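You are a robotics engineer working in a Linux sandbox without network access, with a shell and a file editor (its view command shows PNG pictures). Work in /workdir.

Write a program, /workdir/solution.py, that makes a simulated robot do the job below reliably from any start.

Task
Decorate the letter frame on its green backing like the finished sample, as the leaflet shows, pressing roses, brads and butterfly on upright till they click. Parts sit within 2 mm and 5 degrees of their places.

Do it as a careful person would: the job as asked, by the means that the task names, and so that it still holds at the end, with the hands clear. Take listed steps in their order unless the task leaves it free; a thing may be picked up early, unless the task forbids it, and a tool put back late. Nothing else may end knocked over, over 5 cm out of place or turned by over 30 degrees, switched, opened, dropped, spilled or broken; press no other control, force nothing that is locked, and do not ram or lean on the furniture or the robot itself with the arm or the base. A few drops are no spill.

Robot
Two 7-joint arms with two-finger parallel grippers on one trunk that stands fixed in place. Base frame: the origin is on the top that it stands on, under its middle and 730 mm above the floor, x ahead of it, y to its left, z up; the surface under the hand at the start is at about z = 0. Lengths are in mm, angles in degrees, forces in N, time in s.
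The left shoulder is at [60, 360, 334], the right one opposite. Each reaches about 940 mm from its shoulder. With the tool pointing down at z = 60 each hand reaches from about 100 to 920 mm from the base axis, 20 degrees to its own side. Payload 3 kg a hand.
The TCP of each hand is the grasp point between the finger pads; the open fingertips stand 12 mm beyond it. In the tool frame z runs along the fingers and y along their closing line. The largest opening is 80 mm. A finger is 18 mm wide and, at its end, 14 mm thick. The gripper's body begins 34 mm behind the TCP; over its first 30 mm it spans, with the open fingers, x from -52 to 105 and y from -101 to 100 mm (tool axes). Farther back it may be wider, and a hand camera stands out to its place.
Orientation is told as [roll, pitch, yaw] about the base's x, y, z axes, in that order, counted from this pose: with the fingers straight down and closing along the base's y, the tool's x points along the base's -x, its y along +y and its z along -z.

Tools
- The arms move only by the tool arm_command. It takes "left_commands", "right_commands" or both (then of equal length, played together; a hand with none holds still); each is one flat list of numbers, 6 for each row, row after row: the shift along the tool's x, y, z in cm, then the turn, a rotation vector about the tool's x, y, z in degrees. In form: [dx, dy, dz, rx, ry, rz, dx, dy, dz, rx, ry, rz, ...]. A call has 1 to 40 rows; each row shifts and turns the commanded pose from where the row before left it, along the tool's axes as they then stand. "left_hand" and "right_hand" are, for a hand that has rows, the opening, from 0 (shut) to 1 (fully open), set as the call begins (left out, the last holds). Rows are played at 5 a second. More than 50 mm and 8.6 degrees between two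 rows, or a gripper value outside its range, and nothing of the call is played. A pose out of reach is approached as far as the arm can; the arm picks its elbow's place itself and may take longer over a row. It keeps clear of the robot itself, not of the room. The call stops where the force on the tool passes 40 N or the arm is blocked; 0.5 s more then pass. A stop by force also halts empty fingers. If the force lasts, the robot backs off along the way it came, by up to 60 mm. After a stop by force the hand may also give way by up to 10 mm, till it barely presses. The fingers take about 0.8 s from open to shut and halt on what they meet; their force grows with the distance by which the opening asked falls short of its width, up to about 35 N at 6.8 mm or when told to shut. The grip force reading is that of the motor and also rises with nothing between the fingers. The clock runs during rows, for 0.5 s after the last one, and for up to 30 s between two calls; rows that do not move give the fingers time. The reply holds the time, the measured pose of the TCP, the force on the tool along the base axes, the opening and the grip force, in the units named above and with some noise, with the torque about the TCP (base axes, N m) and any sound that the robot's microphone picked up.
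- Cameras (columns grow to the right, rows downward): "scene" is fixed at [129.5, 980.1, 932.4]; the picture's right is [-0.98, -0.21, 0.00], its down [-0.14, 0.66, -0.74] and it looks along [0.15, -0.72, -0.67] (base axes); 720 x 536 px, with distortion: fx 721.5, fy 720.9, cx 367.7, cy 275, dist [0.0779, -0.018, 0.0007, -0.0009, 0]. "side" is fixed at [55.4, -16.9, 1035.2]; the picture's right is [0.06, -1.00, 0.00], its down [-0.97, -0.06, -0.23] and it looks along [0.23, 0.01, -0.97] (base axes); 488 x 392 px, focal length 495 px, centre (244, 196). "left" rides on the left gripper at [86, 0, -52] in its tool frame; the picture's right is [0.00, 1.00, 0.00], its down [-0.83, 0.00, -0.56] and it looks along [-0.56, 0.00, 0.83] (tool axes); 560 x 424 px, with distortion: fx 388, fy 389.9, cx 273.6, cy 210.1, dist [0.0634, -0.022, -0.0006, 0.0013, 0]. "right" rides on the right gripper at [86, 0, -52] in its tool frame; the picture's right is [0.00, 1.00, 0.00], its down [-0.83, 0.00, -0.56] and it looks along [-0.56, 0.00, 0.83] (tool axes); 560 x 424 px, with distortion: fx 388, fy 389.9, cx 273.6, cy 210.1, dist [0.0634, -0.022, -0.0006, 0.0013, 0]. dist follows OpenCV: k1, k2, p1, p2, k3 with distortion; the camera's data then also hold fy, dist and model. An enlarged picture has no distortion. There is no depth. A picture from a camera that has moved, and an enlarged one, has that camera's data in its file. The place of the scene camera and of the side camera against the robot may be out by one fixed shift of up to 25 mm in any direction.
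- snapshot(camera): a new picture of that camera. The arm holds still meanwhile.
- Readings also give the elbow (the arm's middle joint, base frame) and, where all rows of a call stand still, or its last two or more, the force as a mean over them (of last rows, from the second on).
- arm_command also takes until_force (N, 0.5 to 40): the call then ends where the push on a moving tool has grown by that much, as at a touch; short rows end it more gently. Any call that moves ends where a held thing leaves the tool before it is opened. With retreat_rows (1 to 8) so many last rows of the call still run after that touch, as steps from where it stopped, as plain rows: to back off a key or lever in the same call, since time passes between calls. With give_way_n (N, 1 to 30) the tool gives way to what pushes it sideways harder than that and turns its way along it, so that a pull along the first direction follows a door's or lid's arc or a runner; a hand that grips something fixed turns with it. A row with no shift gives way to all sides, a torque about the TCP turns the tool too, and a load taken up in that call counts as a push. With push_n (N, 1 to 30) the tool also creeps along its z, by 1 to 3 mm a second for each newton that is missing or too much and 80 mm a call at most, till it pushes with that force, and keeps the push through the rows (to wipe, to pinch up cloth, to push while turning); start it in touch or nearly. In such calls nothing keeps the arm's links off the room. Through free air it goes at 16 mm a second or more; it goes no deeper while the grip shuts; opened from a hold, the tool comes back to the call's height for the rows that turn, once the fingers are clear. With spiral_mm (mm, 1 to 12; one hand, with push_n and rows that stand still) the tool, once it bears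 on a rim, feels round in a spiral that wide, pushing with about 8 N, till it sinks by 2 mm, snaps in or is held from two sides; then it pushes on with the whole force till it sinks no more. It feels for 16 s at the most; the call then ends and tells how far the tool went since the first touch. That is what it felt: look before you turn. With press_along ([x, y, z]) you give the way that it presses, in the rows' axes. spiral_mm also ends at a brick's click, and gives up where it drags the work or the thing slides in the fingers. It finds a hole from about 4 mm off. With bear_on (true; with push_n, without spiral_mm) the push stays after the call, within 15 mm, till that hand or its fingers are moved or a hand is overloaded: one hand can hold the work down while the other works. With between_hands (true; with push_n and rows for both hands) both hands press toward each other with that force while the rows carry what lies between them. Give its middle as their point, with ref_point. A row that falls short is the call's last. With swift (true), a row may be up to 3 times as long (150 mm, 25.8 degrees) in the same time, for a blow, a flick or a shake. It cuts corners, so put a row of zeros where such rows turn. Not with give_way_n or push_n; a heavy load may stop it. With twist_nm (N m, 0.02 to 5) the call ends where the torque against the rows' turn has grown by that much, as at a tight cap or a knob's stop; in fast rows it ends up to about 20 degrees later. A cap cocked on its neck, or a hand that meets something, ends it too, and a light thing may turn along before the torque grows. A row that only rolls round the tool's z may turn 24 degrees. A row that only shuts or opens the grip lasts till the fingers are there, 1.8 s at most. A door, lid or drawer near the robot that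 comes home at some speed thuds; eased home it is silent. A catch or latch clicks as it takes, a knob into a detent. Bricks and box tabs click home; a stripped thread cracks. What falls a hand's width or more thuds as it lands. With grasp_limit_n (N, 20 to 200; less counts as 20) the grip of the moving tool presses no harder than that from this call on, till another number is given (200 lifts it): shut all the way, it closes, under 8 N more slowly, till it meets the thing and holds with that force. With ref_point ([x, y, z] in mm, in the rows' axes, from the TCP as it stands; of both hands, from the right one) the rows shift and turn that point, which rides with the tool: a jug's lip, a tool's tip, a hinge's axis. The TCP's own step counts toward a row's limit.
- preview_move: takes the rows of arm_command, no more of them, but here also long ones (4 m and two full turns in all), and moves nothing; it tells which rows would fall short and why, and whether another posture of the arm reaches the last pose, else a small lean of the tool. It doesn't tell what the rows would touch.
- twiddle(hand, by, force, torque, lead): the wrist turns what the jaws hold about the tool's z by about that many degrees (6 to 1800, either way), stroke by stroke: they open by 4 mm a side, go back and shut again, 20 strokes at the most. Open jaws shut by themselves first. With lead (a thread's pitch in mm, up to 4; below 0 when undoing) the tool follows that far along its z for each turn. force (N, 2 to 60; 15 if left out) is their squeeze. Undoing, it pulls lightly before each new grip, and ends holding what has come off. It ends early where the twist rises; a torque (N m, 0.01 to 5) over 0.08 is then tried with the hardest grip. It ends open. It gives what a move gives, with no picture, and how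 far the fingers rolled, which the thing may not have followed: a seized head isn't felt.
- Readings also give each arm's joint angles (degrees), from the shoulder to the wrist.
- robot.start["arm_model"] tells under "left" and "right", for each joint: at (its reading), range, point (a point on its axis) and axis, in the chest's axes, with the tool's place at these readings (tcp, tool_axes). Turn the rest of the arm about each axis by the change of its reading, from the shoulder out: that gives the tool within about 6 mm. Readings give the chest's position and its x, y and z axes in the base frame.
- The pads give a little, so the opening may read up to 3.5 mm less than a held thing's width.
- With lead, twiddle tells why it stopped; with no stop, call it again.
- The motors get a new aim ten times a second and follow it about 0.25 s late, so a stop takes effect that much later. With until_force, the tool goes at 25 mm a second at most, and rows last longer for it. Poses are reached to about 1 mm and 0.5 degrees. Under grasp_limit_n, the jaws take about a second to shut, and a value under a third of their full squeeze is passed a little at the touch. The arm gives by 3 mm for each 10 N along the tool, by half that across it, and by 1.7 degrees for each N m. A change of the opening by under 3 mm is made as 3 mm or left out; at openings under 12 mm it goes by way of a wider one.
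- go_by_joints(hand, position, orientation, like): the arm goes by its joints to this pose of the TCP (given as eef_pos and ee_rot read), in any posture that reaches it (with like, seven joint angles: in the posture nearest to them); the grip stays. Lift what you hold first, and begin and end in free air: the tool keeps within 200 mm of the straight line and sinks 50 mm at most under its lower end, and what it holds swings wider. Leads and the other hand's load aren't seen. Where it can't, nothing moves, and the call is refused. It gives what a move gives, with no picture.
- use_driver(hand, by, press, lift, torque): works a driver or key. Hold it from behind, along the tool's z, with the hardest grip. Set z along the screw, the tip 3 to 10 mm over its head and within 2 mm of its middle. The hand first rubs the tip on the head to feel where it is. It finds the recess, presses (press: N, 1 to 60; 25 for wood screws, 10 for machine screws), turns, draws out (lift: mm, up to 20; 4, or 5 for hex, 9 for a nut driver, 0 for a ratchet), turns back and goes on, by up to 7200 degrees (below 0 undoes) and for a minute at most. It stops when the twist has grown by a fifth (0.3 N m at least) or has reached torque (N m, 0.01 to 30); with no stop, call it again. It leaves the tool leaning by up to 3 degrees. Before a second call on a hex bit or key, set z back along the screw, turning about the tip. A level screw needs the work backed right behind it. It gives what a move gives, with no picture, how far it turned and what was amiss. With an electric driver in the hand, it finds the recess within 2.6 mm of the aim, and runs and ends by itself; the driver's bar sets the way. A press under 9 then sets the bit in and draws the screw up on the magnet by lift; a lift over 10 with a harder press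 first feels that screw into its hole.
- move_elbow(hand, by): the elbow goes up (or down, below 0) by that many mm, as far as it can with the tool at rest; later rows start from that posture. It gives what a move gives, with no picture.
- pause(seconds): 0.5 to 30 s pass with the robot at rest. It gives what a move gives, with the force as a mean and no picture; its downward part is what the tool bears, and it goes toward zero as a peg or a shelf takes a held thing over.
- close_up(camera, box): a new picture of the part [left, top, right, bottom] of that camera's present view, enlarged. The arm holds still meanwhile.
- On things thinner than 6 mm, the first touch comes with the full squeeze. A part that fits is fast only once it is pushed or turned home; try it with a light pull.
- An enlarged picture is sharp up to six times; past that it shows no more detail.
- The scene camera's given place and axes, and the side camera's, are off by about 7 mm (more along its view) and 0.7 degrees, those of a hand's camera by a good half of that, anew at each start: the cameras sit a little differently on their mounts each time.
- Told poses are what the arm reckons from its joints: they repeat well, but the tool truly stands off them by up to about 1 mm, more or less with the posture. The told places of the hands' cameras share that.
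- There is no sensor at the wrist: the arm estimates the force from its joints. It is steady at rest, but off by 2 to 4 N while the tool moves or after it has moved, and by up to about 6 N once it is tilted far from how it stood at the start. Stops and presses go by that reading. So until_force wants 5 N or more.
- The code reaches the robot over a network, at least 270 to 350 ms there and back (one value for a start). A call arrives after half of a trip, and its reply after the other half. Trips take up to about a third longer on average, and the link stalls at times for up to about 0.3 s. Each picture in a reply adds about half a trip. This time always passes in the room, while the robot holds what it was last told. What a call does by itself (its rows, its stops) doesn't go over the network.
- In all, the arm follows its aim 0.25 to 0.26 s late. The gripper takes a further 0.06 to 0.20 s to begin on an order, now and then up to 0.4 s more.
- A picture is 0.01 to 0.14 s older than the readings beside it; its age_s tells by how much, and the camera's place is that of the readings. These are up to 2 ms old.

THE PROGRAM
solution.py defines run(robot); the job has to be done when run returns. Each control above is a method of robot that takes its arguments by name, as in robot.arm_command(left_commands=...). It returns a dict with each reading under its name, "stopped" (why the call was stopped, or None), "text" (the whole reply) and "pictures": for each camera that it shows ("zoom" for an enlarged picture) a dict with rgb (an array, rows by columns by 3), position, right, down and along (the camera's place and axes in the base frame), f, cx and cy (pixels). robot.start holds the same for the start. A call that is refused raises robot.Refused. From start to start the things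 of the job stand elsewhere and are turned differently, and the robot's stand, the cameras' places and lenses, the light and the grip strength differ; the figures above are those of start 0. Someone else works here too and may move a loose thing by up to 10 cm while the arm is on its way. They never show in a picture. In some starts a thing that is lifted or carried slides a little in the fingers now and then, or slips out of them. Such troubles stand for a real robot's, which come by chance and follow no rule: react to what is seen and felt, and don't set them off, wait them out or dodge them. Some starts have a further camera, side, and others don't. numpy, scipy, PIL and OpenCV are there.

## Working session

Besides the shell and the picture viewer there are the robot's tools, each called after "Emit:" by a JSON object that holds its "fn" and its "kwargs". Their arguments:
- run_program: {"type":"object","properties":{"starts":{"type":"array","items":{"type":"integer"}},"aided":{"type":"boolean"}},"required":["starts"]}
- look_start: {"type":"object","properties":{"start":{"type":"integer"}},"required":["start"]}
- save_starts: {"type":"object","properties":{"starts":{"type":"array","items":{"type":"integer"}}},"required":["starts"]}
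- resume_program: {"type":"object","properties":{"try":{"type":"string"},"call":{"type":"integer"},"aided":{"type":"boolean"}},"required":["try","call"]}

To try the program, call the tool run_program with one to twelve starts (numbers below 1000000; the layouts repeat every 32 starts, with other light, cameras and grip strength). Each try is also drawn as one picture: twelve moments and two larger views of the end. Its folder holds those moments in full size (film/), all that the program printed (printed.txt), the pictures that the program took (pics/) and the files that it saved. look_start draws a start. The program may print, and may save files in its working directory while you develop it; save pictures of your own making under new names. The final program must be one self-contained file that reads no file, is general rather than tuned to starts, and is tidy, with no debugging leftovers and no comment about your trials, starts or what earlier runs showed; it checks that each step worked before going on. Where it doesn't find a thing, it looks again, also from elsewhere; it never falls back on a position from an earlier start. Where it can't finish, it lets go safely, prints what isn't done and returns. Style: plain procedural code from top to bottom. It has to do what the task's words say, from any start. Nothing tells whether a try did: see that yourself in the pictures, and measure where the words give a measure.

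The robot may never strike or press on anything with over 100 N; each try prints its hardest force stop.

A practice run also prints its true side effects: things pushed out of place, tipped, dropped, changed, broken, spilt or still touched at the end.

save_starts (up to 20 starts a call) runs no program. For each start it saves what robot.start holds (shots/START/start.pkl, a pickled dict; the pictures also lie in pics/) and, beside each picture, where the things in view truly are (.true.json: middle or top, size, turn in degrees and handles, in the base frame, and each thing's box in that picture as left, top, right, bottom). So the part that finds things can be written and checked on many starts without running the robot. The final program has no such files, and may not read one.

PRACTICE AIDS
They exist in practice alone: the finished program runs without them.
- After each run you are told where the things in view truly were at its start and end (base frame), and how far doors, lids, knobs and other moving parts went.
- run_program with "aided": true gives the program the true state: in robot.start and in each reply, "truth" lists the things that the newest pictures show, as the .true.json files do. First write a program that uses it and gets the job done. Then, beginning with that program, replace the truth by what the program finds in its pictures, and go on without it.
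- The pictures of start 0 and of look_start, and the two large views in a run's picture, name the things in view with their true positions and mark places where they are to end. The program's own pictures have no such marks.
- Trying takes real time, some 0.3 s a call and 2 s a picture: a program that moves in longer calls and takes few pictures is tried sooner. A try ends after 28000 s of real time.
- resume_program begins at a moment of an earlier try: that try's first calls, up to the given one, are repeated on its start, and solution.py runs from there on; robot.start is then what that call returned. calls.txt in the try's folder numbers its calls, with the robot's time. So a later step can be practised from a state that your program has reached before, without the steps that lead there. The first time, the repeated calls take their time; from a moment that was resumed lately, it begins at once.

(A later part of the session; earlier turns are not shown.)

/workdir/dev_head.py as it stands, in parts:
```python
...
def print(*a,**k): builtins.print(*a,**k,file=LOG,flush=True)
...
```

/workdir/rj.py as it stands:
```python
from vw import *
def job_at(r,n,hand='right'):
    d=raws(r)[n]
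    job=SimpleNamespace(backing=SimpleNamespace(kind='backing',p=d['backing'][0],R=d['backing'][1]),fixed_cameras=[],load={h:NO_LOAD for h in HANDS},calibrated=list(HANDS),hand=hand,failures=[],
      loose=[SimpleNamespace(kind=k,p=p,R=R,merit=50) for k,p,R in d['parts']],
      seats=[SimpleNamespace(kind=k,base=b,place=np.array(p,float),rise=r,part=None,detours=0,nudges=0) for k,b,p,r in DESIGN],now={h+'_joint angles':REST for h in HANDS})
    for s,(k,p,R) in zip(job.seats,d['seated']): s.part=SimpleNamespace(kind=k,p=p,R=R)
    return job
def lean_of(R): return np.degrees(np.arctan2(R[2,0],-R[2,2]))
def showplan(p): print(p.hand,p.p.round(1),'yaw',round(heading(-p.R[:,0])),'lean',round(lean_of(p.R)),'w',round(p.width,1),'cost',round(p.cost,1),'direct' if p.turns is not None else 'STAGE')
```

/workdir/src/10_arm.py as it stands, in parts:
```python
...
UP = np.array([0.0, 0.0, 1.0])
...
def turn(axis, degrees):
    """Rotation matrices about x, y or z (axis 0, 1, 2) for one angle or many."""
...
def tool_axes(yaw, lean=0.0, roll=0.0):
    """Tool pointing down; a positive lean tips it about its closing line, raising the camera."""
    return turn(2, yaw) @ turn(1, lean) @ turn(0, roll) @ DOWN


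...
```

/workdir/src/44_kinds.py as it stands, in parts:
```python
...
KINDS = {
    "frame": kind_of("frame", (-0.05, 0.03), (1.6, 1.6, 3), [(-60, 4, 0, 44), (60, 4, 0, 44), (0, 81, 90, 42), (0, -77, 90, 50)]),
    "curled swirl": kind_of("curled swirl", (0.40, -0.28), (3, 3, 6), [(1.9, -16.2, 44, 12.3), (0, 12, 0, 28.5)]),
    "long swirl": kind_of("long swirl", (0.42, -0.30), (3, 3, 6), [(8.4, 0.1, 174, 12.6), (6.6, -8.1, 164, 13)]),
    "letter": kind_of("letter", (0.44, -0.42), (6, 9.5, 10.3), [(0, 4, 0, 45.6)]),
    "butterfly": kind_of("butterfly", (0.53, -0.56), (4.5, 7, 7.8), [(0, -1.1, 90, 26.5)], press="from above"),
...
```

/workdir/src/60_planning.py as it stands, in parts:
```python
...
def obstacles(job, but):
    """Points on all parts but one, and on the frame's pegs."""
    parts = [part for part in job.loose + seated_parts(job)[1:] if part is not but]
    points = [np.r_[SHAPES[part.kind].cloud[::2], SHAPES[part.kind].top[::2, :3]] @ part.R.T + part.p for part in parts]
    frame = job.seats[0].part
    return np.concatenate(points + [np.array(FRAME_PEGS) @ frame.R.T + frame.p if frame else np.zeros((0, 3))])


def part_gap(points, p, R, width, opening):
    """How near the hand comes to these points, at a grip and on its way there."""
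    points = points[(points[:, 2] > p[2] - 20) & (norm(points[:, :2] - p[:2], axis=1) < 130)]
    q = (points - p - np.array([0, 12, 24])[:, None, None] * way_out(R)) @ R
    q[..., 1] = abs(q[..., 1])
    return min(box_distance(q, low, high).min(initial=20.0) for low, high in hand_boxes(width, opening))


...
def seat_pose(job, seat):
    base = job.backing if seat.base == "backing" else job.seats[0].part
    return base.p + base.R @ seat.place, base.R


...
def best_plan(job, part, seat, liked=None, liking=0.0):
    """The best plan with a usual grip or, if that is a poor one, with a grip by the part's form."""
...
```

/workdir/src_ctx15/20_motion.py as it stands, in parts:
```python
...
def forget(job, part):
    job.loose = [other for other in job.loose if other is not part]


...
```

```bash
cd /workdir && cat > t41.py <<'E'
from rj import *
job=job_at('039_start271',239)
print([s.kind for s in job.seats if not s.part])
for i in (12,13,14,15,16):
    seat=job.seats[i]; keep=seat.part; seat.part=None; pts=obstacles(job,None); p,R=seat_pose(job,seat); spec=KINDS[seat.kind]; w=spec.grips[0][3]
    print(seat.kind,seat.place,{a:round(part_gap(pts,p+(spec.tips[1]+12)*UP,R@tool_axes(a+90),w,w+5),1) for a in range(0,180,15)}); seat.part=keep
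for i in (5,6):
    seat=job.seats[i]; part=seat.part; seat.part=None; part.R=part.R@turn(2,7.5); part.merit=50; job.loose.append(part)
    pl=best_plan(job,part,seat); showplan(pl); print(part_gap(obstacles(job,part),pl.p,pl.R,pl.width,pl.width+9))
    forget(job,part); seat.part=part
E
OMP_NUM_THREADS=1 python3 t41.py
```

```text
['pink rose', 'cream rose']
teal rose [-62.  21.   8.] {0: np.float64(0.0), 15: np.float64(0.0), 30: np.float64(0.0), 45: np.float64(0.0), 60: np.float64(0.0), 75: np.float64(0.0), 90: np.float64(0.0), 105: np.float64(0.0), 120: np.float64(0.0), 135: np.float64(0.4), 150: np.float64(4.5), 165: np.float64(9.1)}
teal rose [63. -5.  8.] {0: np.float64(9.7), 15: np.float64(8.7), 30: np.float64(5.4), 45: np.float64(0.4), 60: np.float64(0.0), 75: np.float64(0.0), 90: np.float64(0.0), 105: np.float64(0.0), 120: np.float64(0.0), 135: np.float64(0.0), 150: np.float64(0.0), 165: np.float64(10.0)}
teal rose [-55. -78.   8.] {0: np.float64(0.0), 15: np.float64(0.0), 30: np.float64(0.0), 45: np.float64(4.8), 60: np.float64(1.6), 75: np.float64(0.4), 90: np.float64(0.4), 105: np.float64(0.9), 120: np.float64(1.6), 135: np.float64(8.0), 150: np.float64(2.3), 165: np.float64(0.0)}
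pink rose [60. 40. 16.] {0: np.float64(0.0), 15: np.float64(0.0), 30: np.float64(0.0), 45: np.float64(0.0), 60: np.float64(0.0), 75: np.float64(0.0), 90: np.float64(0.0), 105: np.float64(0.0), 120: np.float64(0.0), 135: np.float64(0.0), 150: np.float64(0.0), 165: np.float64(0.0)}
cream rose [-60. -26.  16.] {0: np.float64(5.8), 15: np.float64(5.8), 30: np.float64(5.8), 45: np.float64(5.8), 60: np.float64(4.0), 75: np.float64(1.2), 90: np.float64(1.4), 105: np.float64(0.8), 120: np.float64(2.8), 135: np.float64(5.8), 150: np.float64(5.8), 165: np.float64(5.8)}
left [ 392.9 -268.7   37.6] yaw -171 lean 25 w 48.9 cost 19.9 STAGE
5.194864173675886
left [ 323.8 -144.7   36. ] yaw -135 lean 0 w 48.9 cost 11.1 direct
2.5930613269076006
```

```bash
cd /workdir && wc -l src/*.py && cat build.py dev_head.py
```

```text
    13 src/00_head.py
   203 src/10_arm.py
   240 src/20_motion.py
   100 src/30_pictures.py
   125 src/35_edges.py
    59 src/40_tables.py
    93 src/42_shapes.py
    54 src/44_kinds.py
    75 src/45_fitting.py
   177 src/50_spotting.py
   246 src/55_search.py
   361 src/60_planning.py
   270 src/70_handling.py
   127 src/80_seating.py
   159 src/90_run.py
  2302 total
import glob,sys
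def source(skip=()):
    return '\n\n'.join(open(f).read().rstrip()+'\n' for f in sorted(glob.glob('/workdir/src/*.py')) if not any(k in f for k in skip))
def load():
    import types; m=types.ModuleType('sol'); exec(compile(source(),'sol','exec'),m.__dict__); return m
if __name__=='__main__':
    s=source()
    for f in sys.argv[1:]: s+='\n\n'+open(f).read()
    open('/workdir/solution.py','w').write(s)
import pickle,time,os,builtins,traceback
LOG=open('log.txt','a'); VF=open('views.pkl','ab'); TILES=[]; DEV=SimpleNamespace(n=0,job=None,t0=time.time())
np.set_printoptions(suppress=True,linewidth=200,precision=2)
def print(*a,**k): builtins.print(*a,**k,file=LOG,flush=True)
def r1(a,n=1): return str(np.round(np.asarray(a,float),n).tolist()).replace(' ','')
class Spy:
    def __init__(s,r): s.r=r; s.start=r.start; s.n=0; s.Refused=r.Refused
    def __getattr__(s,k):
        def f(**a):
            s.n+=1
            try: r=getattr(s.r,k)(**a)
            except s.Refused as e: print('REFUSED',k,e,{q:v for q,v in a.items() if 'commands' not in q}); raise
            if k in('snapshot','close_up','preview_move'): return r
            h=a.get('hand') or ('left' if 'left_commands' in a else 'right')
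            extra=[l for l in r['text'].split('\n') if not l.startswith(('t:','left_','right_','chest','left joints allow','right joints allow'))]
            opts={k:round(v,2) if isinstance(v,float) else v for k,v in a.items() if k not in('hand','position','orientation','like') and 'commands' not in k}
            print(f"  [{s.n}] t{r.get('t')} {k[:3]} {h[0]} {r.get(h+'_eef_pos')} {r.get(h+'_ee_rot')} F{r.get(h+'_wrist_force')} o{r.get(h+'_opening')}/{r.get(h+'_finger_force')}".replace(', ',','),r1(r.get(h+'_joint angles'),0).replace('.0','') if k[0]=='g' else '',opts or '',*extra,'STOP' if r['stopped'] else '')
            return r
        return f
def hook(name,after=None,before=None):
    f=globals()[name]
    def g(*a,**k):
        b=before(*a,**k) if before else None
        r=f(*a,**k)
        if after: after(r,b,*a,**k)
        return r
    globals()[name]=g
def tile(v,kind,p,R,text,size=200):
    px,n,d=expected_edges(v,SHAPES[kind],p,R); c=(px.min(0)+px.max(0))/2; k=size/(np.ptp(px,axis=0).max()*1.3+6)
    if kind in('frame','backing'): c,k=np.array([280,210]),size/560
    im=cv2.warpAffine(np.ascontiguousarray(v.rgb[...,::-1]),np.array([[k,0,size/2-c[0]*k],[0,k,size/2-c[1]*k]]),(size,size),flags=cv2.INTER_CUBIC)
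    im=np.uint8(np.clip(255*(im/max(np.percentile(im,98),1))**.85,0,255))
    for q,r in zip((px-c)*k+size/2,d): cv2.circle(im,tuple(np.round(np.clip(q,-999,999)*8).astype(int).tolist()),4,(255,255,0) if r else (255,0,0),-1,cv2.LINE_AA,3)
    cv2.putText(im,f'{v.n} {text}',(2,12),0,.42,(0,0,0),3); cv2.putText(im,f'{v.n} {text}',(2,12),0,.42,(255,255,255))
    os.makedirs('tiles',exist_ok=True); cv2.imwrite(f'tiles/{v.n:03d}_{text.split()[0]}.png',im)
def desc(p): return f'{p.kind} {r1(p.p)} yaw {heading(p.R[:,0]):.1f} tilt {tilt_of(p.R):.1f}'
def a_job(job,b,robot): job.robot=Spy(robot); DEV.job=job
def a_photo(v,b,job,hand,*a):
    DEV.n+=1; v.n=DEV.n; DEV.view=v
    pickle.dump(dict({k:x for k,x in vars(v).items() if k not in('tones','slopes','hidden','directions','rgb')},png=cv2.imencode('.png',v.rgb)[1],hand=hand,fix=job.fix[hand],call=job.robot.n,
        parts=[(q.kind,q.p,q.R) for q in job.loose],seated=[(q.kind,q.p,q.R) for q in seated_parts(job)],backing=(job.backing.p,job.backing.R)),VF); VF.flush()
def a_ident(r,b,v,kinds,point,reach):
    print('ident',v.n,len(kinds),r1(point,0),r and f'{desc(r)} m{r.merit:.0f} s{r.share:.2f} o{r.off:.2f}')
    if r: tile(v,r.kind,r.p,r.R,'id '+r.kind)
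def a_measure(r,b,views,part):
    print('measure',[v.n for v in views],desc(part),f's{r:.2f} moved',r1(part.p-b[0],2),r1(twist_of(part.R@b[1].T)))
    for v in views: tile(v,part.kind,part.p,part.R,'ms '+part.kind)
def a_settle(r,b,job,views,part):
    if part.p is not b[0]: print('settle',desc(part))
def a_hold(r,b,job,*a):
    h=job.held.hold; m=SHAPES[job.held.kind].middle
    print('hold',DEV.view.n,job.held.kind,'shift',r1(h[0]+h[1]@m-b[0]-b[1]@m,2),'turn',r1(twist_of(h[1]@b[1].T)),f's{job.held.share:.2f}','at',r1(h[0]),'axis',r1(h[1][:,2],3)); tile(DEV.view,job.held.kind,job.held.p,job.held.R,'hold')
def a_board(r,b,job,q,views,*a):
    print('base',[v.n for v in views],q.kind,r1(r[0],2),round(heading(r[1][:,0]),2),'moved',r1(r[0]-q.p,2),f's{r[2]:.2f}'); tile(views[-1],q.kind,r[0],r[1],'base')
def a_plan(p,b,job,part,seat,*a): print('plan',part.kind,p.hand,r1(p.p),'yaw',round(heading(-p.R[:,0])),'lean',round(np.degrees(np.arctan2(p.R[2,0],-p.R[2,2]))),'w',round(p.width,1),'cost',round(p.cost,1),'direct' if p.turns is not None else 'STAGE')
def a_fill(r,b,job,seat):
    e=''
    if seat.part:
        p,R=seat_pose(job,seat); q=seat.part; e=f"{r1((q.p-p)@R,2)} yaw {wrap(heading(R.T@q.R[:,0]),KINDS[q.kind].period):.1f} tilt {tilt_of(q.R):.1f} {r1(misplacement(job,seat,q))} s{q.share:.2f} {seat.flaw or ''}"
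    print('SEAT',seat.kind,r1(seat.place,0),'t',job.now['t'],'real',round(time.time()-DEV.t0),'cpu',round(time.process_time()),'call',job.robot.n,'OK' if seat.part else 'MISSING',e)
hook('new_job',a_job); hook('photograph',a_photo); hook('identify',a_ident)
hook('measure',a_measure,lambda v,p:(p.p,p.R)); hook('settle',a_settle,lambda j,v,p:(p.p,p.R)); hook('sense_hold',a_hold,lambda job,*a:job.held.hold)
hook('fit_board',a_board); hook('best_plan',a_plan); hook('fill',a_fill)
for f in('lower_onto_pegs','thread_onto_peg'): hook(f,None,lambda job,seat,p,R:print('goal',r1(p-job.bias[job.hand])))
hook('inspect',lambda r,b,job,seat,part:print('inspect',desc(part),f's{part.share:.2f}',r1(misplacement(job,seat,part)),'clicked' if job.clicked else ''))
hook('calibrate_hand',lambda r,b,job,h:print('CAL',h,job.fix[h],job.bias[h],job.cast[h],job.backing.p))
hook('sweep',lambda r,b,job,h:print('LOOSE',len(job.loose),[(p.kind,r1(p.p,0),round(tilt_of(p.R)),round(p.merit)) for p in job.loose]))
_run=run
def run(robot):
    try: _run(robot)
    except BaseException: print(traceback.format_exc()); builtins.print(traceback.format_exc()[-600:])
def a_recover(job):
    DEV.setbacks=getattr(DEV,'setbacks',0)+1
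    if DEV.setbacks>DEV.most or job.now['t']>DEV.longest: raise KeyboardInterrupt('too many setbacks')
DEV.most=9; DEV.longest=2000
hook('recover',None,a_recover)
def b_fill(job,seat):
    pickle.dump((job.robot.n,[s is seat for s in job.seats].index(True),pickle.dumps({k:v for k,v in vars(job).items() if k not in('robot','now')})),SF); SF.flush()
SF=open('states.pkl','ab')
hook('fill',None,b_fill)

def b_slide(job,hand,legs,*a,**k): return postures_along(job,hand,legs)
def a_slide(r,way,job,hand,legs,*a,**k):
    J=joints_now(job,hand); c=ball_centres(hand,np.array([way[-1],J]),ARM_BALLS); gaps=(np.minimum(room_distance(job,c),c[...,2]+10)-ARM_BALLS[:,4]).min(1)
    if not r and (abs(J-way[-1]).max()>4 or gaps.min()<15): print('DRIFT',hand,r1(way[0],0),r1(way[-1],0),r1(J,0),'gaps',r1(gaps,0))
hook('slide',a_slide,b_slide)
hook('way_to_lay_down',lambda r,b,job,hand,part:print('lay',r1(r[0]),'yaw',round(heading(-r[1][:,0])),'lean',round(np.degrees(np.arctan2(r[1][2,0],-r[1][2,2]))),'tilt',round(tilt_of(r[1]@part.hold[1]))))
hook('best_nudge',lambda r,b,job,part:print('nudge',desc(part),r.hand,r1(r.p),r1(r.end),'o',r.opening,'yaw',round(heading(-r.R[:,0])),'lean',round(np.degrees(np.arctan2(r.R[2,0],-r.R[2,2]))),'cost',round(r.cost,1)))
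```

```bash
cd /workdir && cat src/90_run.py
```

```text
# ---------------------------------------------------------------- the job

def new_job(robot):
    """All that the program knows and learns."""
    pictures = robot.start["pictures"]
    job = SimpleNamespace(
        robot=robot, now=robot.start, random=np.random.default_rng(0), hand="left", held=None, trying=None,
        fixed_cameras=[pictures[name]["position"] for name in ("scene", "side") if name in pictures],
        backing=SimpleNamespace(kind="backing", p=np.array([350.0, 110, 14]), R=turn(2, -90)),
        seats=[SimpleNamespace(kind=kind, base=base, place=np.array(place, float), rise=rise, part=None, detours=0, nudges=0, flaw=None)
               for kind, base, place, rise in DESIGN],
        loose=[], failures=[], calibrated=[], lost_at=None, clicked=False, work_in_doubt=False,
        lens={hand: {key: pictures[hand][key] for key in ("f", "cx", "cy")} for hand in HANDS},
        load={hand: NO_LOAD for hand in HANDS}, fix={hand: np.zeros(6) for hand in HANDS},
        cast={hand: np.zeros(2) for hand in HANDS}, bias={hand: np.zeros(3) for hand in HANDS})
    job.aim = {hand: pose(job, hand) for hand in HANDS}
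    return job


def attempt(step, *arguments, tries=2):
    """Runs a step until it comes off, a few times at most; tells whether it did."""
    for _ in range(tries):
        try:
            step(*arguments)
            return True
        except Setback as trouble:
            print(f"Setback: {trouble}")
    return False


def free_hand(job):
    """Gets the working hand clear, and lays down what it still holds."""
    if not job.held and opening_now(job, job.hand) < 70:
        play(job, job.hand, [STILL] * 3, opening_now(job, job.hand) + 8)
    rise(job, job.hand)
    if job.held:
        lay_down(job)


def set_down_here(job):
    """Lowers the held part straight down till it touches, and lets go."""
    p, R = pose(job, job.hand)
    descend(job, job.hand, [(p - min(p[2] - 12, 190) * UP, R, 25)], 2.5)
    release(job)
    rise(job, job.hand)


def recover(job):
    """After a setback: remembers the grip that failed, frees the hand, and finds the work again if need be."""
    if job.trying:
        job.failures.append(job.trying)
        job.trying = None
    if not attempt(free_hand, job, tries=3) and job.held:
        attempt(set_down_here, job, tries=1)
    if job.work_in_doubt:
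        job.work_in_doubt = not attempt(find_work, job)


def advance(job, seat, part):
    """Takes a loose part to its seat, or to a free spot where it will lie better; tells whether it now sits."""
    clicks = KINDS[seat.kind].press
    plan = None if hemmed_in(job, part, seat, 140) else approach(job, part, seat)
    if not plan or hemmed_in(job, part, seat, 55):
        seat.nudges += 1
        nudge_clear(job, part)
        return False
    if not in_place(job, seat, part) and not (job.clicked and misplacement(job, seat, part)[0] < 4):
        grasp(job, part, plan)
        if (clicks or part.kind == "collar") and in_place(job, seat, part, 15):
            turn_on_peg(job, seat)
        elif plan.turns is None and hard_to_hold(part) and not seat.detours:
            seat.detours += 1
            ease_onto_mat(job)
            return False
        else:
            lift_off(job)
            if plan.turns is None:
                seat.detours += 1
                lay_down(job)
                return False
            mount(job, seat, plan.turns)
    for _ in range(2):
        if clicks and not job.clicked and part.share > 0.3 and in_place(job, seat, part):
            press_from_above(job, seat, part)
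    if not (clicks and job.clicked or part.share > 0.3 and in_place(job, seat, part)):
        raise Setback(f"the {part.kind} does not sit on its pegs")
    if clicks and not job.clicked:
        seat.flaw = "gave no click"
    elif misplacement(job, seat, part)[2] > 5:
        seat.flaw = "seems to sit turned"
    return True


def fill(job, seat):
    """Gets a part onto one seat, looking for it and trying anew as needed."""
    job.clicked = False
    for _ in range(14):
        part = loose_part(job, seat.kind)
        if not part:
            return
        try:
            if advance(job, seat, part):
                forget(job, part)
                part.p, part.R = seat_pose(job, seat)[0], levelled(part.R)
                seat.part, job.trying = part, None
                rise(job, job.hand)
                return
        except Setback as trouble:
            print(f"Setback: {trouble}")
            recover(job)


def check_seat(job, seat, turn_allowed):
    """Looks at a seated part from above, and counts it as loose again if it is no longer in place."""
    hand = stand_to_see(job, job.calibrated, seat.part.p, NEARER)[0]
    locate_work(job, [photograph(job, hand)], 3)
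    view, (p, R) = look_at(job, hand, seat.part), seat_pose(job, seat)
    seen = max((guess_near(view, seat.kind, p, R @ turn(2, spin)) for spin in (0, -10, 10)), key=merit_of)
    aside, _, turned = misplacement(job, seat, seen)
    if seen.share < 0.3 or aside > 3.5 or turned > turn_allowed:
        lose(job, seat.part, seen.p)
        seat.part = None
        if seen.share > 0.6:
            note_part(job, seen)


def set_right(job, seats, turn_allowed):
    """Checks parts that only rest on their pegs, since every click shakes the work, and puts back any that has moved."""
    for seat in seats:
        if seat.part and attempt(check_seat, job, seat, turn_allowed) and not seat.part:
            fill(job, seat)


def decorate(job):
    """Fills the seats in the leaflet's order, each only when all that lies under it is there."""
    fill(job, job.seats[0])
    if not job.seats[0].part:
        return
    for seat in job.seats[1:]:
        collars = [other for other in job.seats if other.kind == "collar" and norm(other.place + 8 * UP - seat.place) < 1]
        set_right(job, collars, 4.2)
        if all(collar.part for collar in collars):
            fill(job, seat)
    set_right(job, job.seats[1:4], 8)


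def run(robot):
    job = new_job(robot)
    if attempt(find_backing, job):
        for hand in HANDS:
            if attempt(calibrate_hand, job, hand):
                sweep(job, hand)
    if job.calibrated:
        decorate(job)
    for hand in HANDS:
        attempt(park, job, hand)
    flaws = [f"the {seat.kind} at {seat.place[:2].tolist()} {seat.flaw if seat.part else 'is missing'}"
             for seat in job.seats if seat.flaw or not seat.part]
    print("Not done: " + "; ".join(flaws) if flaws else "All parts are in place.")
```

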